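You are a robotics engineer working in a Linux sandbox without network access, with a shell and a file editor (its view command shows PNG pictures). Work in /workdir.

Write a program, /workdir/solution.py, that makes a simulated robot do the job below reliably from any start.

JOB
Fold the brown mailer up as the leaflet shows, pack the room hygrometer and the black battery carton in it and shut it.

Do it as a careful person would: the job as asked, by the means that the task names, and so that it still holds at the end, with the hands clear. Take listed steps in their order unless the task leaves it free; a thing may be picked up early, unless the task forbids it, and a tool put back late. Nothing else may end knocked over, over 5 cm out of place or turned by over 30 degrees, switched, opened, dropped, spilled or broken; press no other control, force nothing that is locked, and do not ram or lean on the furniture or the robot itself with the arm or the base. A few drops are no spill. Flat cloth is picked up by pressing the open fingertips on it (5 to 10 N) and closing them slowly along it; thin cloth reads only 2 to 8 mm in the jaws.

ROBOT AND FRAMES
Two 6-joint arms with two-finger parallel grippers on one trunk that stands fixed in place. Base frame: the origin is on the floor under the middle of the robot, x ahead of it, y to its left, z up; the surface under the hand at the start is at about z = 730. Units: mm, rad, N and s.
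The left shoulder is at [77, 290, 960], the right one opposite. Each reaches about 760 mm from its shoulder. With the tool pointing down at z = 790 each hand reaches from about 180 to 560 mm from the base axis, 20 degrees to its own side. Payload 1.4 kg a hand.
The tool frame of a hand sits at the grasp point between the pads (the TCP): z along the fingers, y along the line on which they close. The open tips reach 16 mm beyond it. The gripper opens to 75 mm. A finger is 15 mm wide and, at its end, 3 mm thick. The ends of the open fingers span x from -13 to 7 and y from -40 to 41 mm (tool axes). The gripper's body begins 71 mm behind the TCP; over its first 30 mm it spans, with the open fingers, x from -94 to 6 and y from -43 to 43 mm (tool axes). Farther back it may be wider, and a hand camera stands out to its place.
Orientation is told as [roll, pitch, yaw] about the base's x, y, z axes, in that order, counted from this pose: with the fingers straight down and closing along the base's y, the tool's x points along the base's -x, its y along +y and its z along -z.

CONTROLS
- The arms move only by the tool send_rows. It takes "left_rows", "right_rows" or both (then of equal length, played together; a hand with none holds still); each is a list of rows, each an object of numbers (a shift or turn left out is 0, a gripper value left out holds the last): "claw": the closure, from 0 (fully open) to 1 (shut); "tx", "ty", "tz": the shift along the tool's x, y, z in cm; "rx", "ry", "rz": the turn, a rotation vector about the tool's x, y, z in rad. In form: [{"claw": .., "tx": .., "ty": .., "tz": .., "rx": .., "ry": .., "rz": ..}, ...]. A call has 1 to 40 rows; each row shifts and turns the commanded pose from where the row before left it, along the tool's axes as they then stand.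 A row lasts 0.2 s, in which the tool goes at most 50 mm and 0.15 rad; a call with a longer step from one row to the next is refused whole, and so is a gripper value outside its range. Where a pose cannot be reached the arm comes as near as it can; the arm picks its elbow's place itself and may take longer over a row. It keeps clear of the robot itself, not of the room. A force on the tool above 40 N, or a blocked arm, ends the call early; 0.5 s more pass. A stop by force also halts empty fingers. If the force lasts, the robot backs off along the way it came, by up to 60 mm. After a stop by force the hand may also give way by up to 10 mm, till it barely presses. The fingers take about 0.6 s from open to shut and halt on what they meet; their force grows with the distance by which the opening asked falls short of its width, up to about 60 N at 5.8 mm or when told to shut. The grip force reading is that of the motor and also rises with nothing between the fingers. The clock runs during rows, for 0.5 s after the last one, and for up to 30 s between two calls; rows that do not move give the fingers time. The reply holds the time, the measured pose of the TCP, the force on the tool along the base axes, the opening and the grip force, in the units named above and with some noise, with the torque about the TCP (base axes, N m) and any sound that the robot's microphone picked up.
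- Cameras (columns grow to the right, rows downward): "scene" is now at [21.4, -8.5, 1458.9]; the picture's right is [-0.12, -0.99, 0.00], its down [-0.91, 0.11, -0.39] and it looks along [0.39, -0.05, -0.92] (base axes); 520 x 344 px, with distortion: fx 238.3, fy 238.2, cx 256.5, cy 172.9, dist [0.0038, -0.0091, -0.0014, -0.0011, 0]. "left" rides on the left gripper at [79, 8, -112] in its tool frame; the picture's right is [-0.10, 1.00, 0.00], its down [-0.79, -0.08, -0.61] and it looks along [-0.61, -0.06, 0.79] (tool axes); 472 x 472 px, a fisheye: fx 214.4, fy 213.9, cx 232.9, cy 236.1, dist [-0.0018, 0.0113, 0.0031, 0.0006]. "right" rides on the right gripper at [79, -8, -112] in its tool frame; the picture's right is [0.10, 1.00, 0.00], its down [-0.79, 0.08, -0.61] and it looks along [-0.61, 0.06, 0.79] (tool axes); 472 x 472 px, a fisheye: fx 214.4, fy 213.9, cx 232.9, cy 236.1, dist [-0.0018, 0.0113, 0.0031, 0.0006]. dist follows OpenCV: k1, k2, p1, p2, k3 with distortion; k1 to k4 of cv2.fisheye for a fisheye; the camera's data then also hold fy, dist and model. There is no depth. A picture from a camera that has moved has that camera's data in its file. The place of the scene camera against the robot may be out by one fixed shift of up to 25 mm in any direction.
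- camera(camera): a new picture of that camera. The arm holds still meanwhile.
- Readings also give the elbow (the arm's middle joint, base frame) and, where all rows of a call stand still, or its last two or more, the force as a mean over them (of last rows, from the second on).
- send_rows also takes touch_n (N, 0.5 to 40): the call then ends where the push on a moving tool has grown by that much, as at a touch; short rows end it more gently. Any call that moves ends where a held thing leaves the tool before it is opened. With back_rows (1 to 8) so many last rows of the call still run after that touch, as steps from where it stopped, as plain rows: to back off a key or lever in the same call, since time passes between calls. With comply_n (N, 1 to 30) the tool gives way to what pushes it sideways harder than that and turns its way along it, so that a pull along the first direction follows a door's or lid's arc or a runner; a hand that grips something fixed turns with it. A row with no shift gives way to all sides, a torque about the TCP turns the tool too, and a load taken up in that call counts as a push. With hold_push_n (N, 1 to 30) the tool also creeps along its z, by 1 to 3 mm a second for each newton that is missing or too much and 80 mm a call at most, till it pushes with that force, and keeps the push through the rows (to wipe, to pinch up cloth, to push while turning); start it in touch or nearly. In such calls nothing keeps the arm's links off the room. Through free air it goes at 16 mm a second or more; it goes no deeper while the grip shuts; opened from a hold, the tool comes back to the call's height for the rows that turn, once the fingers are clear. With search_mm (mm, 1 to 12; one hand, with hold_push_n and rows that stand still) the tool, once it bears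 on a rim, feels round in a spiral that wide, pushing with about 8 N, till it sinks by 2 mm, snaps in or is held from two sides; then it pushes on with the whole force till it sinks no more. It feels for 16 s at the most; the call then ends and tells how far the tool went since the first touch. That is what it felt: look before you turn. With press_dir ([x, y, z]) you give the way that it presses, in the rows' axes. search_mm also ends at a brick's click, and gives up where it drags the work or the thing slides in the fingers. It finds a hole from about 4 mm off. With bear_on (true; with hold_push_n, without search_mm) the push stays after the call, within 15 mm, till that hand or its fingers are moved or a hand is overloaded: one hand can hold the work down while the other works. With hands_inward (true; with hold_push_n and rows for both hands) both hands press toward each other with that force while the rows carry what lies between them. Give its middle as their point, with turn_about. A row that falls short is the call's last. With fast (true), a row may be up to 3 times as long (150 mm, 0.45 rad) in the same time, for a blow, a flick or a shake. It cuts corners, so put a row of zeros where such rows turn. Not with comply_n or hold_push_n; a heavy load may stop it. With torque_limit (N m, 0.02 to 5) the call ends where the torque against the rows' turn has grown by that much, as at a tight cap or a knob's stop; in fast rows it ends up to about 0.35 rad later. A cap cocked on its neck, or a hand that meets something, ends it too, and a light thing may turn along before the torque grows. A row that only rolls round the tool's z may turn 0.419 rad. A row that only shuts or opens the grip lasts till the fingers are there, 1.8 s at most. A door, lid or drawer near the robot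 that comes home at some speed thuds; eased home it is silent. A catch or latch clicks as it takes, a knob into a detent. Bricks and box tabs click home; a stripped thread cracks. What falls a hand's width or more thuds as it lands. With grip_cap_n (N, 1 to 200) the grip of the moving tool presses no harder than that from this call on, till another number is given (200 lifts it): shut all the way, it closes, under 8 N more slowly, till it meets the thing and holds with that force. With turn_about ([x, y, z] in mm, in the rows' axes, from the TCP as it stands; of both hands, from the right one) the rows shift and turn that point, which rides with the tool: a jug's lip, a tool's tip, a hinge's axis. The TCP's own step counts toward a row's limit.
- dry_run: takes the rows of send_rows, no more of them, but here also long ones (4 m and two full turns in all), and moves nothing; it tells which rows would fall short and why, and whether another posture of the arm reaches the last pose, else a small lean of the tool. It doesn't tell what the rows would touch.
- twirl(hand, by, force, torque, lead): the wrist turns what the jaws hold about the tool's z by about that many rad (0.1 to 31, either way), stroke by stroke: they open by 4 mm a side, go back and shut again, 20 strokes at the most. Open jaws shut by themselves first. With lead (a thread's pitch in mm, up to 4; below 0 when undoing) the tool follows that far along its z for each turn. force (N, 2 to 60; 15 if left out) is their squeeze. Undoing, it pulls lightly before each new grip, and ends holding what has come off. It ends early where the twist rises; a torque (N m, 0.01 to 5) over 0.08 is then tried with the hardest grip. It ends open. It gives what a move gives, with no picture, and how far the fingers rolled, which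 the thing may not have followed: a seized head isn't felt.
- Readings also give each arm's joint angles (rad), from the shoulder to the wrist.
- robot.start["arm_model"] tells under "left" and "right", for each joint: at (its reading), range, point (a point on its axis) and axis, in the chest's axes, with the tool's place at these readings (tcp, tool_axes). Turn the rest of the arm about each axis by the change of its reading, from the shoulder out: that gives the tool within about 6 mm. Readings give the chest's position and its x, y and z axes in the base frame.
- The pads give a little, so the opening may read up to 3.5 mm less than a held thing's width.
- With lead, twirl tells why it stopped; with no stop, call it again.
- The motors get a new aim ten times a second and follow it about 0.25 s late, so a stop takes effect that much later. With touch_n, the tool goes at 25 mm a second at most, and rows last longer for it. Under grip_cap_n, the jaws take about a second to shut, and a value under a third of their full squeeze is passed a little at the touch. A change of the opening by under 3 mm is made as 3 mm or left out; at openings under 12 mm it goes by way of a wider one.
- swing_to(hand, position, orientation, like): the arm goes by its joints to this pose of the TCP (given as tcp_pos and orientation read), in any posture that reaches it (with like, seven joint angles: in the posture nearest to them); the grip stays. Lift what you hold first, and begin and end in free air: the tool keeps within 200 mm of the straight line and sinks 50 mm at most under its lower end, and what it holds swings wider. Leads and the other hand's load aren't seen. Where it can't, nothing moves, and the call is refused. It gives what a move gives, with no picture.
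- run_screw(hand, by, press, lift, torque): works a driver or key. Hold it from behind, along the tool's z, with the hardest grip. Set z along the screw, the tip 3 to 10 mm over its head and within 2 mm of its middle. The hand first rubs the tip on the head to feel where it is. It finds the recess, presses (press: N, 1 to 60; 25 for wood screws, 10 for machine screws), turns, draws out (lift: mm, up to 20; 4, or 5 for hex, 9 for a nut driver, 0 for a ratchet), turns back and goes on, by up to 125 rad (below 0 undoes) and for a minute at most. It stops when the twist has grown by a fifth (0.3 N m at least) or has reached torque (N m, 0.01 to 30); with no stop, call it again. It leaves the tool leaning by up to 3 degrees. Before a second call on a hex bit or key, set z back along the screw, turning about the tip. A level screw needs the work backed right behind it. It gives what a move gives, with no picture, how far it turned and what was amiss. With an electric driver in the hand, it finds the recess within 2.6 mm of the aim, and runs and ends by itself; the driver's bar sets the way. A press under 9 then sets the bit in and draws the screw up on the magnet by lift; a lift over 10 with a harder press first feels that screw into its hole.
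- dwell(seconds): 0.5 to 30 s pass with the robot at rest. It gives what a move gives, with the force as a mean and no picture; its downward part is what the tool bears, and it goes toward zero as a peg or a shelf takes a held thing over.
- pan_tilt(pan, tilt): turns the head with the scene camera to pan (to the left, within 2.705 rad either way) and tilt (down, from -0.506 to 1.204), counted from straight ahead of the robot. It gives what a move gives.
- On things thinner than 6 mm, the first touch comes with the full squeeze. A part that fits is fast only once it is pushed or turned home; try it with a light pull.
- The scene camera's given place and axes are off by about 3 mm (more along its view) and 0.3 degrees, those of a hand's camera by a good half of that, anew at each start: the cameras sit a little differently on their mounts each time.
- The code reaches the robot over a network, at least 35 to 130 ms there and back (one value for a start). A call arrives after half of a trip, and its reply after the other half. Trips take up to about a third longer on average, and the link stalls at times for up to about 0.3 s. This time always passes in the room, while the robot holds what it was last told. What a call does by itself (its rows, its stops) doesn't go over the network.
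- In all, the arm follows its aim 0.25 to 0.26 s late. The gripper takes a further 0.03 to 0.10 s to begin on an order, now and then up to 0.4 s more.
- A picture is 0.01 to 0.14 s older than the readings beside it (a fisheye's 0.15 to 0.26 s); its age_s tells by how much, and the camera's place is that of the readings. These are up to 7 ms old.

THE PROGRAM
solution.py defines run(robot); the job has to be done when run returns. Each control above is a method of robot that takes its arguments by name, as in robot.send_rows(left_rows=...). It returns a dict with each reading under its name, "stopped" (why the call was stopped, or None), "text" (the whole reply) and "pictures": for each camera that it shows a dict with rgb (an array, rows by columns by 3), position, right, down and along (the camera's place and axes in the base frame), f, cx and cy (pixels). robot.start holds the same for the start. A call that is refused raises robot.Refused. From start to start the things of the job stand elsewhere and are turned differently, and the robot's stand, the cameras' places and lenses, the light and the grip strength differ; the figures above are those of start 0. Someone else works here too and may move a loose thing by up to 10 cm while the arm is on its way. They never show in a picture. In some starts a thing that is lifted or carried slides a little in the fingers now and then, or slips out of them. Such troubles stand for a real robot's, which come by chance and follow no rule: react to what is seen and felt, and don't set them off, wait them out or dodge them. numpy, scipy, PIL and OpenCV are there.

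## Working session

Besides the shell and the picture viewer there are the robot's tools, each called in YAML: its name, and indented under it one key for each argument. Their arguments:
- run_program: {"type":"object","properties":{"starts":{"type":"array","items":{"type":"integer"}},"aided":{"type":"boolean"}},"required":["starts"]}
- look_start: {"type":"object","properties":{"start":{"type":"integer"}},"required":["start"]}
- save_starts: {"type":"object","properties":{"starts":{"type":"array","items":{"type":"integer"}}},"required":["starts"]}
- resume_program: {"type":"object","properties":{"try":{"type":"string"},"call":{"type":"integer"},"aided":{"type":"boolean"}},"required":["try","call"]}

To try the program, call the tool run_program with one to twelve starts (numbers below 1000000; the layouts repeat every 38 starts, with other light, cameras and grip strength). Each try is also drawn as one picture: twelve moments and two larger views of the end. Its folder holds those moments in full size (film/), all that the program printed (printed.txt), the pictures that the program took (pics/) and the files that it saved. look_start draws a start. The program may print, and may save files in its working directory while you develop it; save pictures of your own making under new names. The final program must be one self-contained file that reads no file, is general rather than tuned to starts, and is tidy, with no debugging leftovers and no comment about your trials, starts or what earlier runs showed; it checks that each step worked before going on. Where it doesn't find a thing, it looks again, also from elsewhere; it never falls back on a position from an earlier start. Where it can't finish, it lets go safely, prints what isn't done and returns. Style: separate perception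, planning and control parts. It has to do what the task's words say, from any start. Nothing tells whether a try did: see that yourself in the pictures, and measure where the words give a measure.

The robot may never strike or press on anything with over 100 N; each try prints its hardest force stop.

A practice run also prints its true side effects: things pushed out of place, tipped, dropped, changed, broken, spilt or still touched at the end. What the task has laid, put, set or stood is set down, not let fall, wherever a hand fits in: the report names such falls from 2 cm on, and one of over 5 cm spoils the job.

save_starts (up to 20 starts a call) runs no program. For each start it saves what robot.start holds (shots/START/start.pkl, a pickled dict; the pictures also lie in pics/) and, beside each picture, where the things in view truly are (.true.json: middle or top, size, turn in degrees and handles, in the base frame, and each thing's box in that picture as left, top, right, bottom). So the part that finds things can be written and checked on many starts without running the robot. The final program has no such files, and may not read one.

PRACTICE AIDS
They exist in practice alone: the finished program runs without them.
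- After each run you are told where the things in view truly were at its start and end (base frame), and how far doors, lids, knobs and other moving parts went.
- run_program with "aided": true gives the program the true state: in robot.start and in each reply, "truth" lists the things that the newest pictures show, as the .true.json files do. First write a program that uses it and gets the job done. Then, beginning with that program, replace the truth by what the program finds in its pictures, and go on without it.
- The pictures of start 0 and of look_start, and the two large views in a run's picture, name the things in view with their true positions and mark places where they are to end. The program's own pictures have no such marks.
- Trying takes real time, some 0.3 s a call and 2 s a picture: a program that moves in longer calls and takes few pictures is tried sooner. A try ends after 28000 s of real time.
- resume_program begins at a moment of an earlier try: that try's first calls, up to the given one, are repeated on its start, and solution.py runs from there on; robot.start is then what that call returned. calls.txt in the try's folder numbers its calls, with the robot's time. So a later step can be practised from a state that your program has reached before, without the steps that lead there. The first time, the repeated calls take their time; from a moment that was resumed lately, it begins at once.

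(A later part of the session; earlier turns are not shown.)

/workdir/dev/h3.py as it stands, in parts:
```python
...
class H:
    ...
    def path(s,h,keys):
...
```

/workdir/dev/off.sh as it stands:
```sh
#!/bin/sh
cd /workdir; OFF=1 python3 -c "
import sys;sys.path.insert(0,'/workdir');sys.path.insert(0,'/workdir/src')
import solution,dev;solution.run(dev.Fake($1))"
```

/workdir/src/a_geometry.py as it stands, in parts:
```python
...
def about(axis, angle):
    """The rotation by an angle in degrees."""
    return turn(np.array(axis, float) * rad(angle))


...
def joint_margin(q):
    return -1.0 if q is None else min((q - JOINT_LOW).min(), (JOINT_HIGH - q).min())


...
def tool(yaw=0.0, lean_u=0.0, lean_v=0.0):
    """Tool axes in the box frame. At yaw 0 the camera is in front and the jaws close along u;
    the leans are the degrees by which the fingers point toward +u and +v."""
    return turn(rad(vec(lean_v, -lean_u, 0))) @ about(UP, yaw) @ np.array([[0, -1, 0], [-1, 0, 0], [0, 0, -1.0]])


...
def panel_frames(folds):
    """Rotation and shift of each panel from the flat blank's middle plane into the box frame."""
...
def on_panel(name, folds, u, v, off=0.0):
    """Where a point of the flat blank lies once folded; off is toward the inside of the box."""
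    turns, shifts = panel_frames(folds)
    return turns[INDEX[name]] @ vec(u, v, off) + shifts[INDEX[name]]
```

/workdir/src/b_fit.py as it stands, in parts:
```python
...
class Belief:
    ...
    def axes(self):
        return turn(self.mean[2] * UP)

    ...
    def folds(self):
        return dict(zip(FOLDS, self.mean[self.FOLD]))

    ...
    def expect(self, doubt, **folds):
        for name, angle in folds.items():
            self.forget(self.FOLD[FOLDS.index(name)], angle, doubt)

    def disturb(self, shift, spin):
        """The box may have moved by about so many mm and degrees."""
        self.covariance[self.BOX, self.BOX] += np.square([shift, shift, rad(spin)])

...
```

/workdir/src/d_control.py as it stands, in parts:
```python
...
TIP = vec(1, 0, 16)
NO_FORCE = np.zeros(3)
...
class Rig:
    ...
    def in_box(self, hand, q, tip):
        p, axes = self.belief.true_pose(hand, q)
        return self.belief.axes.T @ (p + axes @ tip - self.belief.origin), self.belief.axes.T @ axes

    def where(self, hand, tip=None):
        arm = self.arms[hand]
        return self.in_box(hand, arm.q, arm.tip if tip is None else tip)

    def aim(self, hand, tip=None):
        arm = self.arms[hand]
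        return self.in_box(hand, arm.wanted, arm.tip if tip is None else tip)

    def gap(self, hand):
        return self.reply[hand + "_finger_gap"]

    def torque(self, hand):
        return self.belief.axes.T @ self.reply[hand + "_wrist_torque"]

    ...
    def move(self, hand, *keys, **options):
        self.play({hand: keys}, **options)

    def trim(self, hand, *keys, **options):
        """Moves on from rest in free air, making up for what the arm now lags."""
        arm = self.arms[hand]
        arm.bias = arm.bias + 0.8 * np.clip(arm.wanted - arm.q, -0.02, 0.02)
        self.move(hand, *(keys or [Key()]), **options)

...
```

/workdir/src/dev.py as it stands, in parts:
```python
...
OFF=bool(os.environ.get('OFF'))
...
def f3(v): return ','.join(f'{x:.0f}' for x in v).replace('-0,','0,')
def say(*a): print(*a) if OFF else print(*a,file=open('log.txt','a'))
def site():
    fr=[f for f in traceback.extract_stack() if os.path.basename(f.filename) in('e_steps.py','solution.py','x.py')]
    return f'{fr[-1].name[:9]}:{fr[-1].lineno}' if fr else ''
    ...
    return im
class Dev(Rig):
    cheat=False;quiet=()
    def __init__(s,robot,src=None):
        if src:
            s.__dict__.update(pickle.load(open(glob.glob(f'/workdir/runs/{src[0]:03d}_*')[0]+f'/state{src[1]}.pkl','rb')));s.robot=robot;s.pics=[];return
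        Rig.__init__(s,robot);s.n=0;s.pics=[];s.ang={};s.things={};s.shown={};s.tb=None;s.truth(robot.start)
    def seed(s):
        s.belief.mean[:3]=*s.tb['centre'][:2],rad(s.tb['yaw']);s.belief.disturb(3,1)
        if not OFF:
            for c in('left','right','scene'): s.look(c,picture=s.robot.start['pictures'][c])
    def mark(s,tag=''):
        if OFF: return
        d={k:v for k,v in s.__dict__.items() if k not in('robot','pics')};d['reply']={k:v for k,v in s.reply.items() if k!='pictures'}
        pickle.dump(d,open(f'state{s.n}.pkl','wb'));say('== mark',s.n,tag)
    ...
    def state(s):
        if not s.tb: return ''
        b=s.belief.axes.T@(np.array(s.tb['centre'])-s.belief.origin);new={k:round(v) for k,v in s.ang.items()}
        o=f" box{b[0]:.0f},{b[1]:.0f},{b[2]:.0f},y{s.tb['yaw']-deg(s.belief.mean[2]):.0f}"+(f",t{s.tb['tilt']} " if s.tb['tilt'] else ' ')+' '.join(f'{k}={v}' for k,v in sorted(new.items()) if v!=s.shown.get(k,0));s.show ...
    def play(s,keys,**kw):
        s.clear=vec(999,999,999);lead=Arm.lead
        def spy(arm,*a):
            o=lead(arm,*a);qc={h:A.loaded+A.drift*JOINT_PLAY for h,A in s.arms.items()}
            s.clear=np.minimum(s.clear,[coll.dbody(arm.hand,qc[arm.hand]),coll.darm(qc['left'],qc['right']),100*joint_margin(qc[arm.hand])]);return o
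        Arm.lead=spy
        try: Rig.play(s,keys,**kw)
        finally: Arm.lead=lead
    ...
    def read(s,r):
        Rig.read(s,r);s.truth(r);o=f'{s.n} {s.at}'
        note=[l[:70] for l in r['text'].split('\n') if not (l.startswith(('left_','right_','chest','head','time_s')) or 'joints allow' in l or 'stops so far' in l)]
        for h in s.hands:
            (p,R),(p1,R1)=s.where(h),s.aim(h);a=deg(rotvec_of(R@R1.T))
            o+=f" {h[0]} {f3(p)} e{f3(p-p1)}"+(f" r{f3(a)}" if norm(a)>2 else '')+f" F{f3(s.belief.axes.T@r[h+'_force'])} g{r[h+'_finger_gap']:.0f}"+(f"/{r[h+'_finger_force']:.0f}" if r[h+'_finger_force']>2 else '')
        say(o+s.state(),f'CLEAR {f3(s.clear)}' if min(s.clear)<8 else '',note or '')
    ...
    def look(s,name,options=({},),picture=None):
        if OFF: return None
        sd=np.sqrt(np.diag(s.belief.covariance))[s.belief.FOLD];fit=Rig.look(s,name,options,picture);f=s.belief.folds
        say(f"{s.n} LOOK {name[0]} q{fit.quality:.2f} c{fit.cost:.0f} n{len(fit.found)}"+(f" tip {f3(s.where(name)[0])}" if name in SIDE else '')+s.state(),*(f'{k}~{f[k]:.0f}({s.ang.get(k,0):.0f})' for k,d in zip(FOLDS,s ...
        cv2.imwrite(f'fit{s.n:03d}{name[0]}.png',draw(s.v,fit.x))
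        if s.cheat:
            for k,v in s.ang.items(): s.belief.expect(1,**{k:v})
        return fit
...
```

View /workdir/view/m.png

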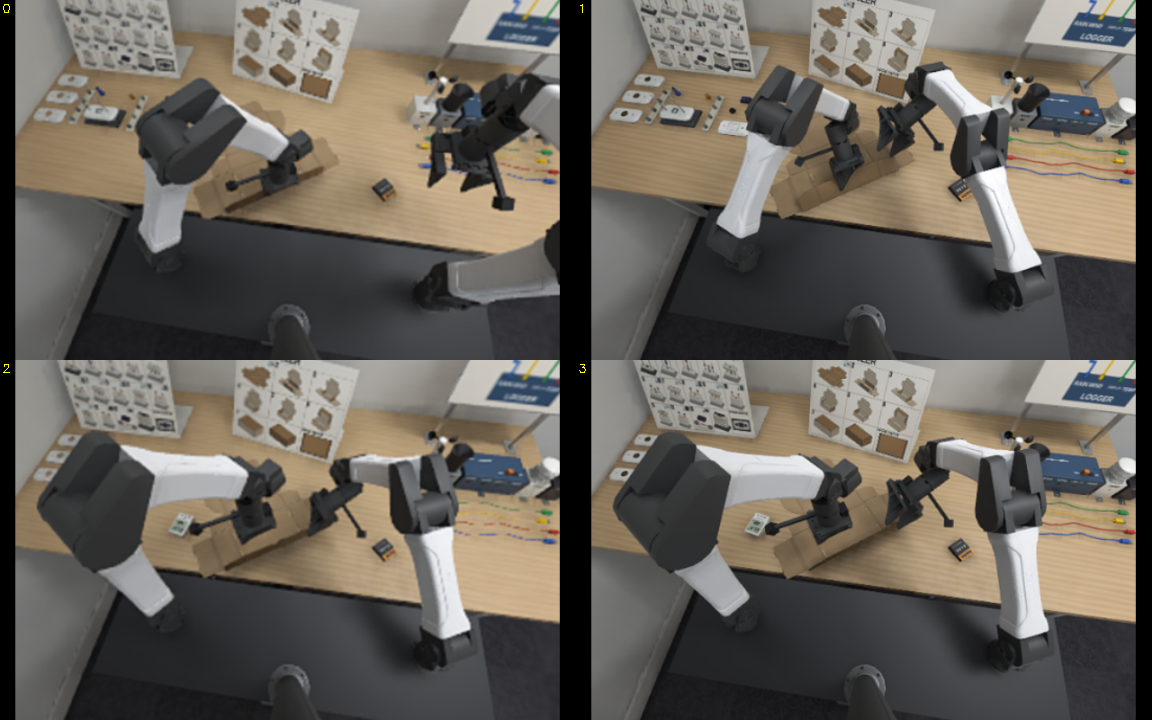

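```bash
cd /workdir; python3 - <<'E'
s=open('src/dev.py').read()
s=s.replace("class Dev(Rig):",'''def hand_points(gap):
    P=[];L=[]
    for z in (-71,-86,-101,-130,-160):
        for a in np.arange(16)*np.pi/8:
            c,n=np.cos(a),np.sin(a);m=max(abs(c),abs(n))**(.6 if z>-110 else 0);P.append((-44+(50 if z>-110 else 38)*c/m,(43 if z>-110 else 38)*n/m,z));L.append('body')
    for x in np.linspace(-85,0,5):
        for y in (-25,0,25): P.append((x,y,-71));L.append('body')
    for t in np.linspace(0,1,7): P.append((-10+t*95,0,-150+t*30));L.append('cam')
    for d in np.array(np.meshgrid(*[(-13,13)]*3)).reshape(3,-1).T: P.append(vec(88,0,-120)+d);L.append('cam')
    for z in (-20,-32,-45,-58):
        for x in np.linspace(6,max(-5+(z-16)*1.0,-85),5):
            for sg in(-1,1):
                for th in (0,min(3+.23*(16-z),44-gap/2) ): P.append((x,sg*(gap/2+th),z));L.append('fin')
    return np.array(P,float),np.array(L)
OUT={n:np.array(PANELS[n][1],np.float32) for n in NAMES}
def clearance(p,R,gap,folds,skip=()):
    P,L=hand_points(gap);W=p+P@R.T;T,S=panel_frames(folds);best=(W[:,2].min(),L[W[:,2].argmin()],'table')
    for k,n in enumerate(NAMES):
        loc=(W-S[k])@T[k]
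        for i in np.flatnonzero(np.abs(loc[:,2])<12):
            if n in skip and L[i]=='fin': continue
            d=np.hypot(max(0,-cv2.pointPolygonTest(OUT[n],(float(loc[i,0]),float(loc[i,1])),True)),loc[i,2])-1.4
            if d<best[0]: best=(d,L[i],n)
    return best
class Dev(Rig):''')
s=s.replace("            return o\n","            return o\n")
s=s.replace("100*joint_margin(qc[arm.hand])]);return o","""100*joint_margin(qc[arm.hand])])
            if OFF: s.pan=min(s.pan,clearance(*s.in_box(arm.hand,a[0],np.zeros(3)),arm.gap,s.belief.folds,s.skip))
            return o""").replace("s.clear=vec(999,999,999);lead","s.clear=vec(999,999,999);s.pan=(99,'','');lead").replace("cheat=False;quiet=()","cheat=False;skip=()")
s=s.replace("            return\n        s.n+=1","            if s.pan[0]<float(os.environ.get('PC',6)): say(site(),'PANEL',round(s.pan[0]),*s.pan[1:],*(f3(s.where(h)[0]) for h in rows))\n            return\n        s.n+=1")
open('src/dev.py','w').write(s)
E
cat > src/x.py <<'E'
from dev import *
K=Key
SIGN={'left':-1.0,'right':1.0};PRE={'left':'l','right':'r'}
def sided(h,yaw,out=0,lean_v=0): return tool(yaw*SIGN[h],-out*SIGN[h],lean_v)
def at(h,u,v,z): return vec(u*SIGN[h],v,z)
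def park(s,h,z=930):
    b=s.belief;p=b.axes.T@(vec(300,330*SIDE[h],z)-b.origin)
    return K(p,b.axes.T@TOOL_DOWN,NO_FORCE,75,tip=TIP,swing=True)
def wallpt(u,r,th,off=0,sv=-1):
    return vec(u,sv*(66.5+r*np.cos(rad(th))-off*np.sin(rad(th))),1.4+r*np.sin(rad(th))+off*np.cos(rad(th)))
def known(s,doubt=4,**f):
    s.belief.expect(doubt,**{k:(v if OFF else s.ang.get(k,v)) for k,v in f.items()})
def seat(s,h,p,R,axis,dn=18):
    lean=-3.0
    s.move(h,K(p+UP*14,R(lean),pace=15));s.look(h)
    s.trim(h,K(p+UP*6,R(lean)))
    s.move(h,K(p+UP*1.5,rows=2),K(force=-UP*dn,rows=5))
    if OFF: return 0
    m=lambda:s.torque(h)@axis
    o=f'   lean {lean}:{m():.2f}'
    for k in range(4):
        if m()>0: break
        lean-=1.5;s.move(h,K(axes=R(lean)));o+=f' {lean}:{m():.2f}'
    for k in range(10):
        if m()<-.012*dn: break
        lean+=.8;s.move(h,K(axes=R(lean)));o+=f' {lean:.1f}:{m():.2f}'
    say(o);return lean
def pinch(s,h,name,foot,hinge,out,gap,top,first=True,dn=18):
    axis=np.cross(out,UP);R0=sided(h,90);sg=-np.sign(R0[:,1]@out);R=lambda a:about(axis,a)@R0
    pt=vec(0,sg*gap/2,16)
    if first:
        s.move(h,K(foot+UP*45,R(0),NO_FORCE,75,vec(0,sg*37.5,16),swing=True));s.look(h);s.move(h,K(foot+UP*25,gap=gap,tip=pt));seat(s,h,foot,R,axis,dn)
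    else: s.trim(h,K(foot+UP*4,R(1),tip=pt,gap=gap),K(foot,rows=1),K(force=-UP*dn))
    s.move(h,K(gap=0,rows=1),rest=1,grip_cap_n=13)
    g=gap-8 if OFF else s.gap(h);pg=vec(0,sg*g/2,16);p1=s.aim(h,pg)[0]
    go=lambda a,**k:K(hinge+about(axis,a)@(p1-hinge) if (p1-hinge)@out>0 else p1,R(a),tip=pg,**k)
    s.move(h,go(12))
    for a in np.linspace(12,top,5)[1:]:
        s.move(h,go(a),grip_cap_n=24,rest=0)
        if not OFF and s.gap(h)<g-28: break
    back=a*.45
    s.move(h,go(back,force=-UP*8));p2=s.aim(h)[0]
    s.move(h,K(force=-UP*2,rows=1),K(p2,gap=gap,tip=pt,rows=2),K(p2+about(axis,back)@UP*35,force=NO_FORCE),grip_cap_n=200)
    known(s,**{name:.55*top-5});s.belief.disturb(3,1);s.look(h)
def back_wall(s,h='right'):
    pinch(s,h,'B',at(h,137,75,2.8),at(h,137,66.5,1.4),Y,60,70)
def front_wall(s,h='left',uu=70,top=45):
    u=uu*SIGN[h];out=-Y;axis=np.cross(out,UP);R0=sided(h,90);R=lambda a:about(axis,a)@R0
    pinch(s,h,'F',vec(u,-61.5,2.8),vec(u,-66.5,1.4),out,75,top)
    F=s.belief.folds['F'];d=63*np.sin(rad(F))-2;g0=63*np.cos(rad(F))+3;s.skip=('F',PRE[h]+'fe')
    s.move(h,K(vec(u,-99.5,30),R(0),tip=TIP,gap=75));s.trim(h,K(vec(u,-99.5,8)),K(vec(u,-99.5,2.8)),K(force=-UP*10))
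    def st(g,**k):
        ch=np.hypot(max(g,d),d);th=deg(np.arccos(g/ch));w=g+2.8*np.sin(rad(th))
        return K(wallpt(u,(63-ch)*.65,th,1.4)+out*w/2,R(0),gap=w if g else 0,**k)
    s.move(h,*[st(g,rows=2) for g in (g0-3,45,35,d,d*.6,d*.3,0)]);s.move(h,K(force=-UP*15),rest=3);known(s,F=90)
    r=s.where(h)[0][2]-1.4
    s.move(h,K(wallpt(u,r,110),R(20),force=-UP*10),K(wallpt(u,r,92+top),R(top+2)),rest=2)
    s.move(h,K(wallpt(u,r,110),R(20)),K(wallpt(u,r,90),R(0)));s.skip=();s.belief.disturb(5,2)
def ear(s,h,name,rho,r,e,off=-4.5):
    sv=-1 if name[1]=='f' else 1;f={**s.belief.folds,name:e}
    p=on_panel(name,f,SIGN[h]*(104.9+rho),sv*(66.5+r),off);return p,panel_frames(f)[0][INDEX[name]][:,2]
def front_ear(s,h):
    n=PRE[h]+'fe';s.skip=(n,);yaw=lambda e:np.interp(e,(0,180),(-55,90));out=15
    s.move(h,K(ear(s,h,n,45,110,-20)[0],sided(h,yaw(0),out),NO_FORCE,75,TIP,swing=True));s.look(h)
    s.move(h,K(ear(s,h,n,45,40,-20)[0],gap=0))
    def key(e,f=1.5,**k):
        p,nn=ear(s,h,n,45,40,e);return K(p,sided(h,yaw(e),out),nn*f,**k)
    for es in ((0,22,45),(67,90),(112,135),(157,178)): s.move(h,*map(key,es))
    s.move(h,key(178,5),rest=3)
    s.move(h,*[key(e,0) for e in (150,125,100,75)]);s.move(h,K(ear(s,h,n,45,100,75)[0],gap=75))
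    known(s,**{n:88});s.look(h);s.skip=()
def back_ear(s,h):
    n=PRE[h]+'be';s.skip=(n,);R=lambda e:sided(h,np.interp(e,(0,180),(0,60)),np.interp(e,(0,120),(45,25)),np.interp(e,(0,120),(-5,15)))
    s.move(h,K(at(h,205,100,60),R(0),NO_FORCE,75,TIP,swing=True));s.look(h)
    s.move(h,K(at(h,190,100,14),gap=0),K(ear(s,h,n,48,42,-15)[0]))
    def key(e,f=1.5,**k):
        p,nn=ear(s,h,n,46,38,e);return K(p,R(e),nn*f,**k)
    for es in ((0,22,45),(67,90),(112,135),(157,178)): s.move(h,*map(key,es))
    s.move(h,key(178,4),rest=3)
    s.move(h,*[key(e,0) for e in (150,125,100,75)]);s.move(h,K(at(h,150,50,110),gap=75))
    known(s,**{n:88});s.look(h);s.skip=()
E
cat > solution.py <<'E'
import sys; sys.path.insert(0,'/workdir/src')
from x import *
@guard
def run(robot):
    s=Dev(robot);s.seed();s.cheat=True
    s.move('left',park(s,'left'))
    back_wall(s);s.move('right',park(s,'right'));s.mark('B')
    front_wall(s);s.mark('F')
    front_ear(s,'right');s.mark('fe')
    back_ear(s,'right');s.mark('be')
E
sh dev/off.sh "(359,28),-87"
```

```text
seat:17 clear 14,238,83 -70,-62,4
pinch:34 clear 14,262,83 -70,-62,4
EXC Trouble('the left hand cannot reach [-70. -50.  17.]') ['run:8', 'front_wall:57', 'move:157', 'play:78', 'play:120', 'plan:108', 'reach:98']
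```

```bash
cd /workdir; ls; ls src dev; wc -l src/* dev/*; cat solution.py; cat src/x.py
```

```text
dev
pics
runs
shots
solution.py
src
start0
view
dev:
__pycache__
cam.py
coll.npy
coll.py
err28.pkl
err29.pkl
fitc.py
fitk.py
h0.py
h1.py
h2.py
h3.py
kin.py
kin0.py
last.sh
mont.py
off.sh
probe.pkl
st3.py
steps.py
t1.py
t10.py
t11.py
t12.py
t13.py
t14.py
t1g.py
t2.py
t3.py
t4.py
t5.py
t6.py
t7.py
t8.py
t9.py
vis.py

src:
__pycache__
a_geometry.py
b_fit.py
d_control.py
dev.py
x.py
      0 src/__pycache__
    160 src/a_geometry.py
    377 src/b_fit.py
    191 src/d_control.py
    114 src/dev.py
     81 src/x.py
      0 dev/__pycache__
     34 dev/cam.py
      5 dev/coll.npy
     11 dev/coll.py
      0 dev/err28.pkl
     10 dev/err29.pkl
     38 dev/fitc.py
     10 dev/fitk.py
     33 dev/h0.py
     80 dev/h1.py
    122 dev/h2.py
    138 dev/h3.py
     56 dev/kin.py
     23 dev/kin0.py
      2 dev/last.sh
     17 dev/mont.py
      4 dev/off.sh
   3396 dev/probe.pkl
     31 dev/st3.py
     69 dev/steps.py
     26 dev/t1.py
     10 dev/t10.py
     18 dev/t11.py
     16 dev/t12.py
     17 dev/t13.py
     21 dev/t14.py
      8 dev/t1g.py
     50 dev/t2.py
     14 dev/t3.py
      9 dev/t4.py
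     15 dev/t5.py
     45 dev/t6.py
     21 dev/t7.py
     15 dev/t8.py
      9 dev/t9.py
    141 dev/vis.py
   5437 total
import sys; sys.path.insert(0,'/workdir/src')
from x import *
@guard
def run(robot):
    s=Dev(robot);s.seed();s.cheat=True
    s.move('left',park(s,'left'))
    back_wall(s);s.move('right',park(s,'right'));s.mark('B')
    front_wall(s);s.mark('F')
    front_ear(s,'right');s.mark('fe')
    back_ear(s,'right');s.mark('be')
from dev import *
K=Key
SIGN={'left':-1.0,'right':1.0};PRE={'left':'l','right':'r'}
def sided(h,yaw,out=0,lean_v=0): return tool(yaw*SIGN[h],-out*SIGN[h],lean_v)
def at(h,u,v,z): return vec(u*SIGN[h],v,z)
def park(s,h,z=930):
    b=s.belief;p=b.axes.T@(vec(300,330*SIDE[h],z)-b.origin)
    return K(p,b.axes.T@TOOL_DOWN,NO_FORCE,75,tip=TIP,swing=True)
def wallpt(u,r,th,off=0,sv=-1):
    return vec(u,sv*(66.5+r*np.cos(rad(th))-off*np.sin(rad(th))),1.4+r*np.sin(rad(th))+off*np.cos(rad(th)))
def known(s,doubt=4,**f):
    s.belief.expect(doubt,**{k:(v if OFF else s.ang.get(k,v)) for k,v in f.items()})
def seat(s,h,p,R,axis,dn=18):
    lean=-3.0
    s.move(h,K(p+UP*14,R(lean),pace=15));s.look(h)
    s.trim(h,K(p+UP*6,R(lean)))
    s.move(h,K(p+UP*1.5,rows=2),K(force=-UP*dn,rows=5))
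    if OFF: return 0
    m=lambda:s.torque(h)@axis
    o=f'   lean {lean}:{m():.2f}'
    for k in range(4):
        if m()>0: break
        lean-=1.5;s.move(h,K(axes=R(lean)));o+=f' {lean}:{m():.2f}'
    for k in range(10):
        if m()<-.012*dn: break
        lean+=.8;s.move(h,K(axes=R(lean)));o+=f' {lean:.1f}:{m():.2f}'
    say(o);return lean
def pinch(s,h,name,foot,hinge,out,gap,top,first=True,dn=18):
    axis=np.cross(out,UP);R0=sided(h,90);sg=-np.sign(R0[:,1]@out);R=lambda a:about(axis,a)@R0
    pt=vec(0,sg*gap/2,16)
    if first:
        s.move(h,K(foot+UP*45,R(0),NO_FORCE,75,vec(0,sg*37.5,16),swing=True));s.look(h);s.move(h,K(foot+UP*25,gap=gap,tip=pt));seat(s,h,foot,R,axis,dn)
    else: s.trim(h,K(foot+UP*4,R(1),tip=pt,gap=gap),K(foot,rows=1),K(force=-UP*dn))
    s.move(h,K(gap=0,rows=1),rest=1,grip_cap_n=13)
    g=gap-8 if OFF else s.gap(h);pg=vec(0,sg*g/2,16);p1=s.aim(h,pg)[0]
    go=lambda a,**k:K(hinge+about(axis,a)@(p1-hinge) if (p1-hinge)@out>0 else p1,R(a),tip=pg,**k)
    s.move(h,go(12))
    for a in np.linspace(12,top,5)[1:]:
        s.move(h,go(a),grip_cap_n=24,rest=0)
        if not OFF and s.gap(h)<g-28: break
    back=a*.45
    s.move(h,go(back,force=-UP*8));p2=s.aim(h)[0]
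    s.move(h,K(force=-UP*2,rows=1),K(p2,gap=gap,tip=pt,rows=2),K(p2+about(axis,back)@UP*35,force=NO_FORCE),grip_cap_n=200)
    known(s,**{name:.55*top-5});s.belief.disturb(3,1);s.look(h)
def back_wall(s,h='right'):
    pinch(s,h,'B',at(h,137,75,2.8),at(h,137,66.5,1.4),Y,60,70)
def front_wall(s,h='left',uu=70,top=45):
    u=uu*SIGN[h];out=-Y;axis=np.cross(out,UP);R0=sided(h,90);R=lambda a:about(axis,a)@R0
    pinch(s,h,'F',vec(u,-61.5,2.8),vec(u,-66.5,1.4),out,75,top)
    F=s.belief.folds['F'];d=63*np.sin(rad(F))-2;g0=63*np.cos(rad(F))+3;s.skip=('F',PRE[h]+'fe')
    s.move(h,K(vec(u,-99.5,30),R(0),tip=TIP,gap=75));s.trim(h,K(vec(u,-99.5,8)),K(vec(u,-99.5,2.8)),K(force=-UP*10))
    def st(g,**k):
        ch=np.hypot(max(g,d),d);th=deg(np.arccos(g/ch));w=g+2.8*np.sin(rad(th))
        return K(wallpt(u,(63-ch)*.65,th,1.4)+out*w/2,R(0),gap=w if g else 0,**k)
    s.move(h,*[st(g,rows=2) for g in (g0-3,45,35,d,d*.6,d*.3,0)]);s.move(h,K(force=-UP*15),rest=3);known(s,F=90)
    r=s.where(h)[0][2]-1.4
    s.move(h,K(wallpt(u,r,110),R(20),force=-UP*10),K(wallpt(u,r,92+top),R(top+2)),rest=2)
    s.move(h,K(wallpt(u,r,110),R(20)),K(wallpt(u,r,90),R(0)));s.skip=();s.belief.disturb(5,2)
def ear(s,h,name,rho,r,e,off=-4.5):
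    sv=-1 if name[1]=='f' else 1;f={**s.belief.folds,name:e}
    p=on_panel(name,f,SIGN[h]*(104.9+rho),sv*(66.5+r),off);return p,panel_frames(f)[0][INDEX[name]][:,2]
def front_ear(s,h):
    n=PRE[h]+'fe';s.skip=(n,);yaw=lambda e:np.interp(e,(0,180),(-55,90));out=15
    s.move(h,K(ear(s,h,n,45,110,-20)[0],sided(h,yaw(0),out),NO_FORCE,75,TIP,swing=True));s.look(h)
    s.move(h,K(ear(s,h,n,45,40,-20)[0],gap=0))
    def key(e,f=1.5,**k):
        p,nn=ear(s,h,n,45,40,e);return K(p,sided(h,yaw(e),out),nn*f,**k)
    for es in ((0,22,45),(67,90),(112,135),(157,178)): s.move(h,*map(key,es))
    s.move(h,key(178,5),rest=3)
    s.move(h,*[key(e,0) for e in (150,125,100,75)]);s.move(h,K(ear(s,h,n,45,100,75)[0],gap=75))
    known(s,**{n:88});s.look(h);s.skip=()
def back_ear(s,h):
    n=PRE[h]+'be';s.skip=(n,);R=lambda e:sided(h,np.interp(e,(0,180),(0,60)),np.interp(e,(0,120),(45,25)),np.interp(e,(0,120),(-5,15)))
    s.move(h,K(at(h,205,100,60),R(0),NO_FORCE,75,TIP,swing=True));s.look(h)
    s.move(h,K(at(h,190,100,14),gap=0),K(ear(s,h,n,48,42,-15)[0]))
    def key(e,f=1.5,**k):
        p,nn=ear(s,h,n,46,38,e);return K(p,R(e),nn*f,**k)
    for es in ((0,22,45),(67,90),(112,135),(157,178)): s.move(h,*map(key,es))
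    s.move(h,key(178,4),rest=3)
    s.move(h,*[key(e,0) for e in (150,125,100,75)]);s.move(h,K(at(h,150,50,110),gap=75))
    known(s,**{n:88});s.look(h);s.skip=()wc: src/__pycache__: Is a directory
wc: dev/__pycache__: Is a directory
```

```bash
cd /workdir; cat src/a_geometry.py; cat src/d_control.py
```

```text
"""Folds the brown mailer, packs the hygrometer and the battery carton in it and shuts it.

Lengths are in mm and fold angles in degrees. The box frame lies on the table under the middle of
the mailer's bottom: u to the right, v toward the lid, z up.
"""
import re

import cv2
import numpy as np
from scipy.ndimage import gaussian_filter1d, maximum_filter1d
from scipy.spatial.transform import Rotation

# ============================================================================================
# Geometry: rotations, the arms, the mailer
# ============================================================================================

rad, deg, norm = np.radians, np.degrees, np.linalg.norm


def vec(*values):
    return np.array(values, float)


def turn(rotvec):
    return cv2.Rodrigues(np.array(rotvec, float))[0]


def rotvec_of(matrix):
    return Rotation.from_matrix(matrix).as_rotvec()


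def about(axis, angle):
    """The rotation by an angle in degrees."""
    return turn(np.array(axis, float) * rad(angle))


X, Y, UP = np.eye(3)
TABLE_Z = 730.0
SIDE = {"left": 1.0, "right": -1.0}
OTHER = {"left": "right", "right": "left"}
TOOL_DOWN = np.diag([-1.0, 1.0, -1.0])
TOOL_IN_WRIST = np.array([[0, 0, 1.0], [0, 1, 0], [-1, 0, 0]])
JOINT_LOW = vec(-2.583, -1.536, 0.42, -1.536, 0.035, -2.059)
JOINT_HIGH = vec(3.019, 2.059, 3.054, 1.536, 3.107, 2.059)
UPPER_ARM, FOREARM, FOREARM_KINK = 264.0, np.hypot(244.9, 60), np.arctan2(60, 244.9)


def shoulder(hand):
    return vec(60, 300 * SIDE[hand], 960)


def chain(hand, q):
    """TCP, tool axes, and a point and the axis of each joint."""
    s = SIDE[hand]
    r1 = turn(-s * q[0] * UP)
    r2 = r1 @ turn(q[1] * Y)
    r3 = r2 @ turn((q[2] - np.pi / 2) * Y)
    r4 = r3 @ turn(q[3] * Y)
    r5 = r4 @ turn(s * (q[4] - np.pi / 2) * UP)
    r6 = r5 @ turn(-s * q[5] * X)
    links = [shoulder(hand), 20 * r1[:, 0], UPPER_ARM * r2[:, 2], r3 @ [244.9, 0, 60], 74 * r4[:, 0], np.zeros(3)]
    points = np.cumsum(links, axis=0)
    axes = np.array([-s * UP, r1[:, 1], r1[:, 1], r1[:, 1], s * r4[:, 2], -s * r5[:, 0]])
    return points[-1] + r6 @ [166.3, 0, -44], r6 @ TOOL_IN_WRIST, points, axes


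def solve_joints(hand, p, axes):
    """The joint angles for a TCP pose, None if it is too far or too near."""
    s = SIDE[hand]
    wrist = p - 44 * axes[:, 0] - 166.3 * axes[:, 2] - shoulder(hand)
    bearing = np.arctan2(wrist[1], wrist[0])
    r1 = turn(bearing * UP)
    along, wrist = r1.T @ axes[:, 2], r1.T @ wrist
    pitch = (np.arctan2(-along[2], along[0]) + np.pi / 2) % (2 * np.pi) - np.pi / 2
    yaw = np.arcsin(np.clip(along[1], -1, 1))
    out, rise = wrist[0] - 20 - 74 * np.cos(pitch), wrist[2] + 74 * np.sin(pitch)
    span = np.hypot(out, rise)
    at_shoulder = (UPPER_ARM**2 + span**2 - FOREARM**2) / (2 * UPPER_ARM * span)
    at_elbow = (UPPER_ARM**2 + FOREARM**2 - span**2) / (2 * UPPER_ARM * FOREARM)
    if max(abs(at_shoulder), abs(at_elbow)) > 1:
        return None
    q2 = np.pi / 2 - np.arctan2(rise, out) - np.arccos(at_shoulder)
    q3 = np.pi - np.arccos(at_elbow) + FOREARM_KINK
    roll = (r1 @ turn(pitch * Y) @ turn(yaw * UP)).T @ axes @ TOOL_IN_WRIST.T
    return vec(-s * bearing, q2, q3, pitch - q2 - q3 + np.pi / 2, np.pi / 2 + s * yaw,
               -s * np.arctan2(roll[2, 1], roll[1, 1]))


def joint_margin(q):
    return -1.0 if q is None else min((q - JOINT_LOW).min(), (JOINT_HIGH - q).min())


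def read_pose(reply, hand):
    axes = Rotation.from_euler("xyz", reply[hand + "_orientation"]).as_matrix() @ TOOL_DOWN
    return vec(*reply[hand + "_tcp_pos"]), axes


def tool(yaw=0.0, lean_u=0.0, lean_v=0.0):
    """Tool axes in the box frame. At yaw 0 the camera is in front and the jaws close along u;
    the leans are the degrees by which the fingers point toward +u and +v."""
    return turn(rad(vec(lean_v, -lean_u, 0))) @ about(UP, yaw) @ np.array([[0, -1, 0], [-1, 0, 0], [0, 0, -1.0]])


CARD = 2.8
HALF_LENGTH, HALF_WIDTH, WALL, LID = 108.3, 66.5, 63.0, 129.6
EAR_U, WING_U = 104.9, 97.1


def die_line():
    """name -> (parent, outline on the flat blank). An outline runs anticlockwise and its panel
    hangs on the line from its last point to its first. F, B: front and back wall; L: lid; T: tuck
    flap; after l or r: fe, be: ears; o, t, i: outer wall, wall top, inner wall; w: lid wing."""
    panels = {
        "base": (None, [(-108.3, -66.5), (108.3, -66.5), (108.3, 66.5), (-108.3, 66.5)]),
        "F": ("base", [(-104.9, -66.5), (-104.9, -129.6), (-11, -129.6), (0, -119), (11, -129.6),
                       (104.9, -129.6), (104.9, -66.5)]),
        "B": ("base", [(104.9, 66.5), (104.9, 129.4), (-104.9, 129.4), (-104.9, 66.5)]),
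        "L": ("B", [(97.1, 129.4), (97.1, 259), (-97.1, 259), (-97.1, 129.4)]),
        "T": ("L", [(93, 259), (93, 294), (87, 309), (72, 315), (-72, 315), (-87, 309), (-93, 294), (-93, 259)]),
    }
    ear = [(104.9, 70), (165, 70), (168, 72), (168, 111), (143, 125), (104.9, 127.5)]
    right = {
        "be": ("B", ear),
        "fe": ("F", [(u, -v) for u, v in ear[::-1]]),
        "o": ("base", [(108.3, -67.8), (171.3, -67.8), (171.3, 67.8), (108.3, 67.8)]),
        "t": ("o", [(171.3, -64), (178.1, -64), (178.1, 64), (171.3, 64)]),
        "i": ("t", [(178.1, -64), (240, -62), (240, 62), (178.1, 64)]),
        "w": ("L", [(97.1, 131.5), (112, 136), (126, 146), (138, 160), (147, 177), (152, 195), (152, 233),
                    (97.1, 252)]),
    }
    for side, sign in (("r", 1), ("l", -1)):
        for name, (parent, outline) in right.items():
            mirrored = [(sign * u, v) for u, v in outline][::sign]
            panels[side + name] = (parent if parent in panels else side + parent, mirrored)
    return panels


PANELS = die_line()
NAMES = list(PANELS)
INDEX = {name: i for i, name in enumerate(NAMES)}
FOLDS = NAMES[1:]


def panel_frames(folds):
    """Rotation and shift of each panel from the flat blank's middle plane into the box frame."""
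    turns, shifts = [np.eye(3)], [UP * CARD / 2]
    for name in FOLDS:
        parent, outline = PANELS[name]
        a, b, k = vec(*outline[-1], 0), vec(*outline[0], 0), INDEX[parent]
        fold = about((b - a) / norm(b - a), folds.get(name, 0.0))
        turns.append(turns[k] @ fold)
        shifts.append(shifts[k] + turns[k] @ (a - fold @ a))
    return np.array(turns), np.array(shifts)


def on_panel(name, folds, u, v, off=0.0):
    """Where a point of the flat blank lies once folded; off is toward the inside of the box."""
    turns, shifts = panel_frames(folds)
    return turns[INDEX[name]] @ vec(u, v, off) + shifts[INDEX[name]]

from b_fit import *

# ============================================================================================
# Control: keyframes in the box frame, played on soft joints
# ============================================================================================

JOINT_STIFFNESS = vec(78, 75, 75, 15, 13, 10)
JOINT_PLAY = vec(0.004, 0.020, 0.015, 0.012, 0.011, 0.009)
OPEN = 75.0
TIP = vec(1, 0, 16)
NO_FORCE = np.zeros(3)


class Trouble(Exception):
    """A step did not go as planned."""


class Key:
    """A keyframe: the tool's point `tip` at p with these axes, pushing with `force`, the jaws at `gap`.
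    What is left out stays. The way there is straight, or by the joints with swing."""

    def __init__(self, p=None, axes=None, force=None, gap=None, tip=None, rows=None, pace=20, swing=False):
        self.p, self.axes, self.force, self.gap, self.tip = p, axes, force, gap, tip
        self.rows, self.pace, self.swing = rows, pace, swing


class Arm:
    """What one arm has been told. Its command leads the wanted joint angles by the bend that the
    wanted force causes and by the friction's dead band."""

    def __init__(self, hand, reply):
        self.hand, self.gap, self.tip = hand, OPEN, TIP
        self.restart(*read_pose(reply, hand))

    def restart(self, p, axes):
        self.command = p, axes
        self.q = self.wanted = self.loaded = solve_joints(self.hand, p, axes)
        self.drift, self.bias, self.force = np.zeros(6), np.zeros(6), NO_FORCE

    def lead(self, q, force, tip):
        p, axes, points, joints = chain(self.hand, q)
        loaded = q + self.bias + np.cross(joints, p + axes @ tip - points) @ force / 1000 / JOINT_STIFFNESS
        self.drift = np.clip(self.drift + (loaded - self.loaded) / 0.002, -1, 1)
        self.wanted, self.loaded, self.force, self.tip = q, loaded, force, tip
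        return chain(self.hand, loaded + self.drift * JOINT_PLAY)[:2]

    def rows_needed(self, p, axes):
        return max(norm(p - self.command[0]) / 49, norm(rotvec_of(self.command[1].T @ axes)) / 0.147)

    def rows_to(self, p, axes, gap, count):
        start, start_axes = self.command
        spin, rows = rotvec_of(start_axes.T @ axes) / count, []
        for k in range(count):
            shift = (start_axes @ turn(spin * k)).T @ (p - start) / count / 10
            rows.append(dict(zip(("tx", "ty", "tz", "rx", "ry", "rz", "claw"), map(float, [*shift, *spin, 1 - gap / OPEN]))))
        self.command, self.gap = (p, axes), gap
        return rows


class Rig:
    """The robot, with what is believed about it and about the box."""

    def __init__(self, robot):
        self.robot, self.reply, self.belief = robot, robot.start, Belief()
        self.arms = {hand: Arm(hand, robot.start) for hand in SIDE}

    def in_box(self, hand, q, tip):
        p, axes = self.belief.true_pose(hand, q)
        return self.belief.axes.T @ (p + axes @ tip - self.belief.origin), self.belief.axes.T @ axes

    def where(self, hand, tip=None):
        arm = self.arms[hand]
        return self.in_box(hand, arm.q, arm.tip if tip is None else tip)

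    def aim(self, hand, tip=None):
        arm = self.arms[hand]
        return self.in_box(hand, arm.wanted, arm.tip if tip is None else tip)

    def gap(self, hand):
        return self.reply[hand + "_finger_gap"]

    def torque(self, hand):
        return self.belief.axes.T @ self.reply[hand + "_wrist_torque"]

    def joints(self, hand, p, axes, tip=TIP):
        axes = self.belief.axes @ axes
        return self.belief.joints_for(hand, self.belief.origin + self.belief.axes @ p - axes @ tip, axes,
                                      self.arms[hand].wanted)

    def plan(self, hand, keys):
        """One state of the arm for each row: joints, force, tip and gap."""
        arm, states = self.arms[hand], []
        q, force, tip, gap = arm.wanted, arm.force, arm.tip, arm.gap

        def reach(p, axes):
            joints = self.joints(hand, p, axes, tip)
            if joint_margin(joints) < 0:
                raise Trouble(f"the {hand} hand cannot reach {np.round(p)}")
            return joints

        for key in keys:
            tip = tip if key.tip is None else vec(*key.tip)
            p, axes = self.in_box(hand, q, tip)
            shift = np.zeros(3) if key.p is None else vec(*key.p) - p
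            spin = np.zeros(3) if key.axes is None else rotvec_of(axes.T @ key.axes)
            push = np.zeros(3) if key.force is None else self.belief.axes @ vec(*key.force) - force
            widen = 0 if key.gap is None else key.gap - gap
            stride = reach(p + shift, axes @ turn(spin)) - q
            count = key.rows or int(np.ceil(max(0.1, norm(shift) / (35 if key.swing else key.pace), norm(spin) / 0.12,
                                                norm(push) / 5, np.abs(stride).max() / 0.12)))
            for t in np.arange(1, count + 1) / count:
                joints = q + stride * t if key.swing else reach(p + shift * t, axes @ turn(spin * t))
                states.append((joints, force + push * t, tip, gap + widen * t))
            q, force, gap = q + stride, force + push, gap + widen
        return states

    def play(self, keys, rest=1, carrying=False, **options):
        """Plays keyframes for one or both hands, then rests for some rows. Card that slides in the
        jaws ends a call early; unless something is being carried, the rest is then played on."""
        plans = {hand: self.plan(hand, keys[hand]) for hand in keys}
        for hand in keys:
            if any(key.swing for key in keys[hand]):
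                self.arms[hand].bias, self.belief.residue[hand] = np.zeros(6), np.zeros(6)
        k, length = 0, max(map(len, plans.values())) + rest
        while k < length:
            rows, played = {hand: [] for hand in keys}, []
            while k < length and len(played) < 34:
                states = {hand: plan[min(k, len(plan) - 1)] for hand, plan in plans.items()}
                goals = {hand: self.arms[hand].lead(*states[hand][:3]) for hand in keys}
                count = int(np.ceil(max(0.1, *(self.arms[hand].rows_needed(*goals[hand]) for hand in keys))))
                for hand in keys:
                    rows[hand] += self.arms[hand].rows_to(*goals[hand], states[hand][3], count)
                k += 1
                played += [k] * count
            stop = self.send(rows, options)
            if stop and "left the tool" in stop and not carrying:
                k = min(played[int(re.search(r"\d+", stop).group()) - 1], length - 1)
                for hand in keys:
                    self.arms[hand].command = read_pose(self.reply, hand)
            elif stop:
                for hand in keys:
                    self.arms[hand].restart(*read_pose(self.reply, hand))
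                raise Trouble(stop)

    def send(self, rows, options):
        """Returns why the rows were cut short, if they were."""
        self.read(self.robot.send_rows(**{hand + "_rows": rows[hand] for hand in rows}, **options))
        return self.reply["stopped"] or ("a pose was out of reach" if "out of reach" in self.reply["text"] else None)

    def read(self, reply):
        self.reply = reply
        for hand, arm in self.arms.items():
            q = solve_joints(hand, *read_pose(reply, hand))
            arm.q = arm.wanted if q is None else q

    def move(self, hand, *keys, **options):
        self.play({hand: keys}, **options)

    def trim(self, hand, *keys, **options):
        """Moves on from rest in free air, making up for what the arm now lags."""
        arm = self.arms[hand]
        arm.bias = arm.bias + 0.8 * np.clip(arm.wanted - arm.q, -0.02, 0.02)
        self.move(hand, *(keys or [Key()]), **options)

    def view(self, name, picture=None):
        picture = picture or self.robot.camera(camera=name)["pictures"][name]
        if name not in SIDE:
            return View(picture)
        tcp, axes = read_pose(self.reply, name)
        mount = self.belief.mount
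        if mount[name] is None and self.gap(name) > OPEN - 0.6:
            mount[name] = mount_offset(picture, tcp, axes)
        return View(picture, tcp, 0.0 if mount[name] is None else axes @ mount[name])

    def look(self, name, options=({},), picture=None):
        """Updates the belief from a picture. Each option is another guess at some of the folds."""
        view = self.view(name, picture)
        q = self.arms[name].q if name in SIDE else None
        noise = 0.3 if q is None else 1 + norm(self.arms[name].force) / 10
        rows, covariance = self.belief.prior(name, q, noise)
        fits = []
        for option in options:
            guess = rows @ self.belief.mean
            guess[[9 + FOLDS.index(fold) for fold in option]] = list(option.values())
            fits.append((Fit(view, guess, covariance), option))
        fit, option = max(fits, key=lambda pair: pair[0].score())
        if fit.quality > 0.33:
            self.belief.mean[[self.belief.FOLD[FOLDS.index(fold)] for fold in option]] = list(option.values())
            self.belief.take(name, q, fit, noise)
        return fit
```

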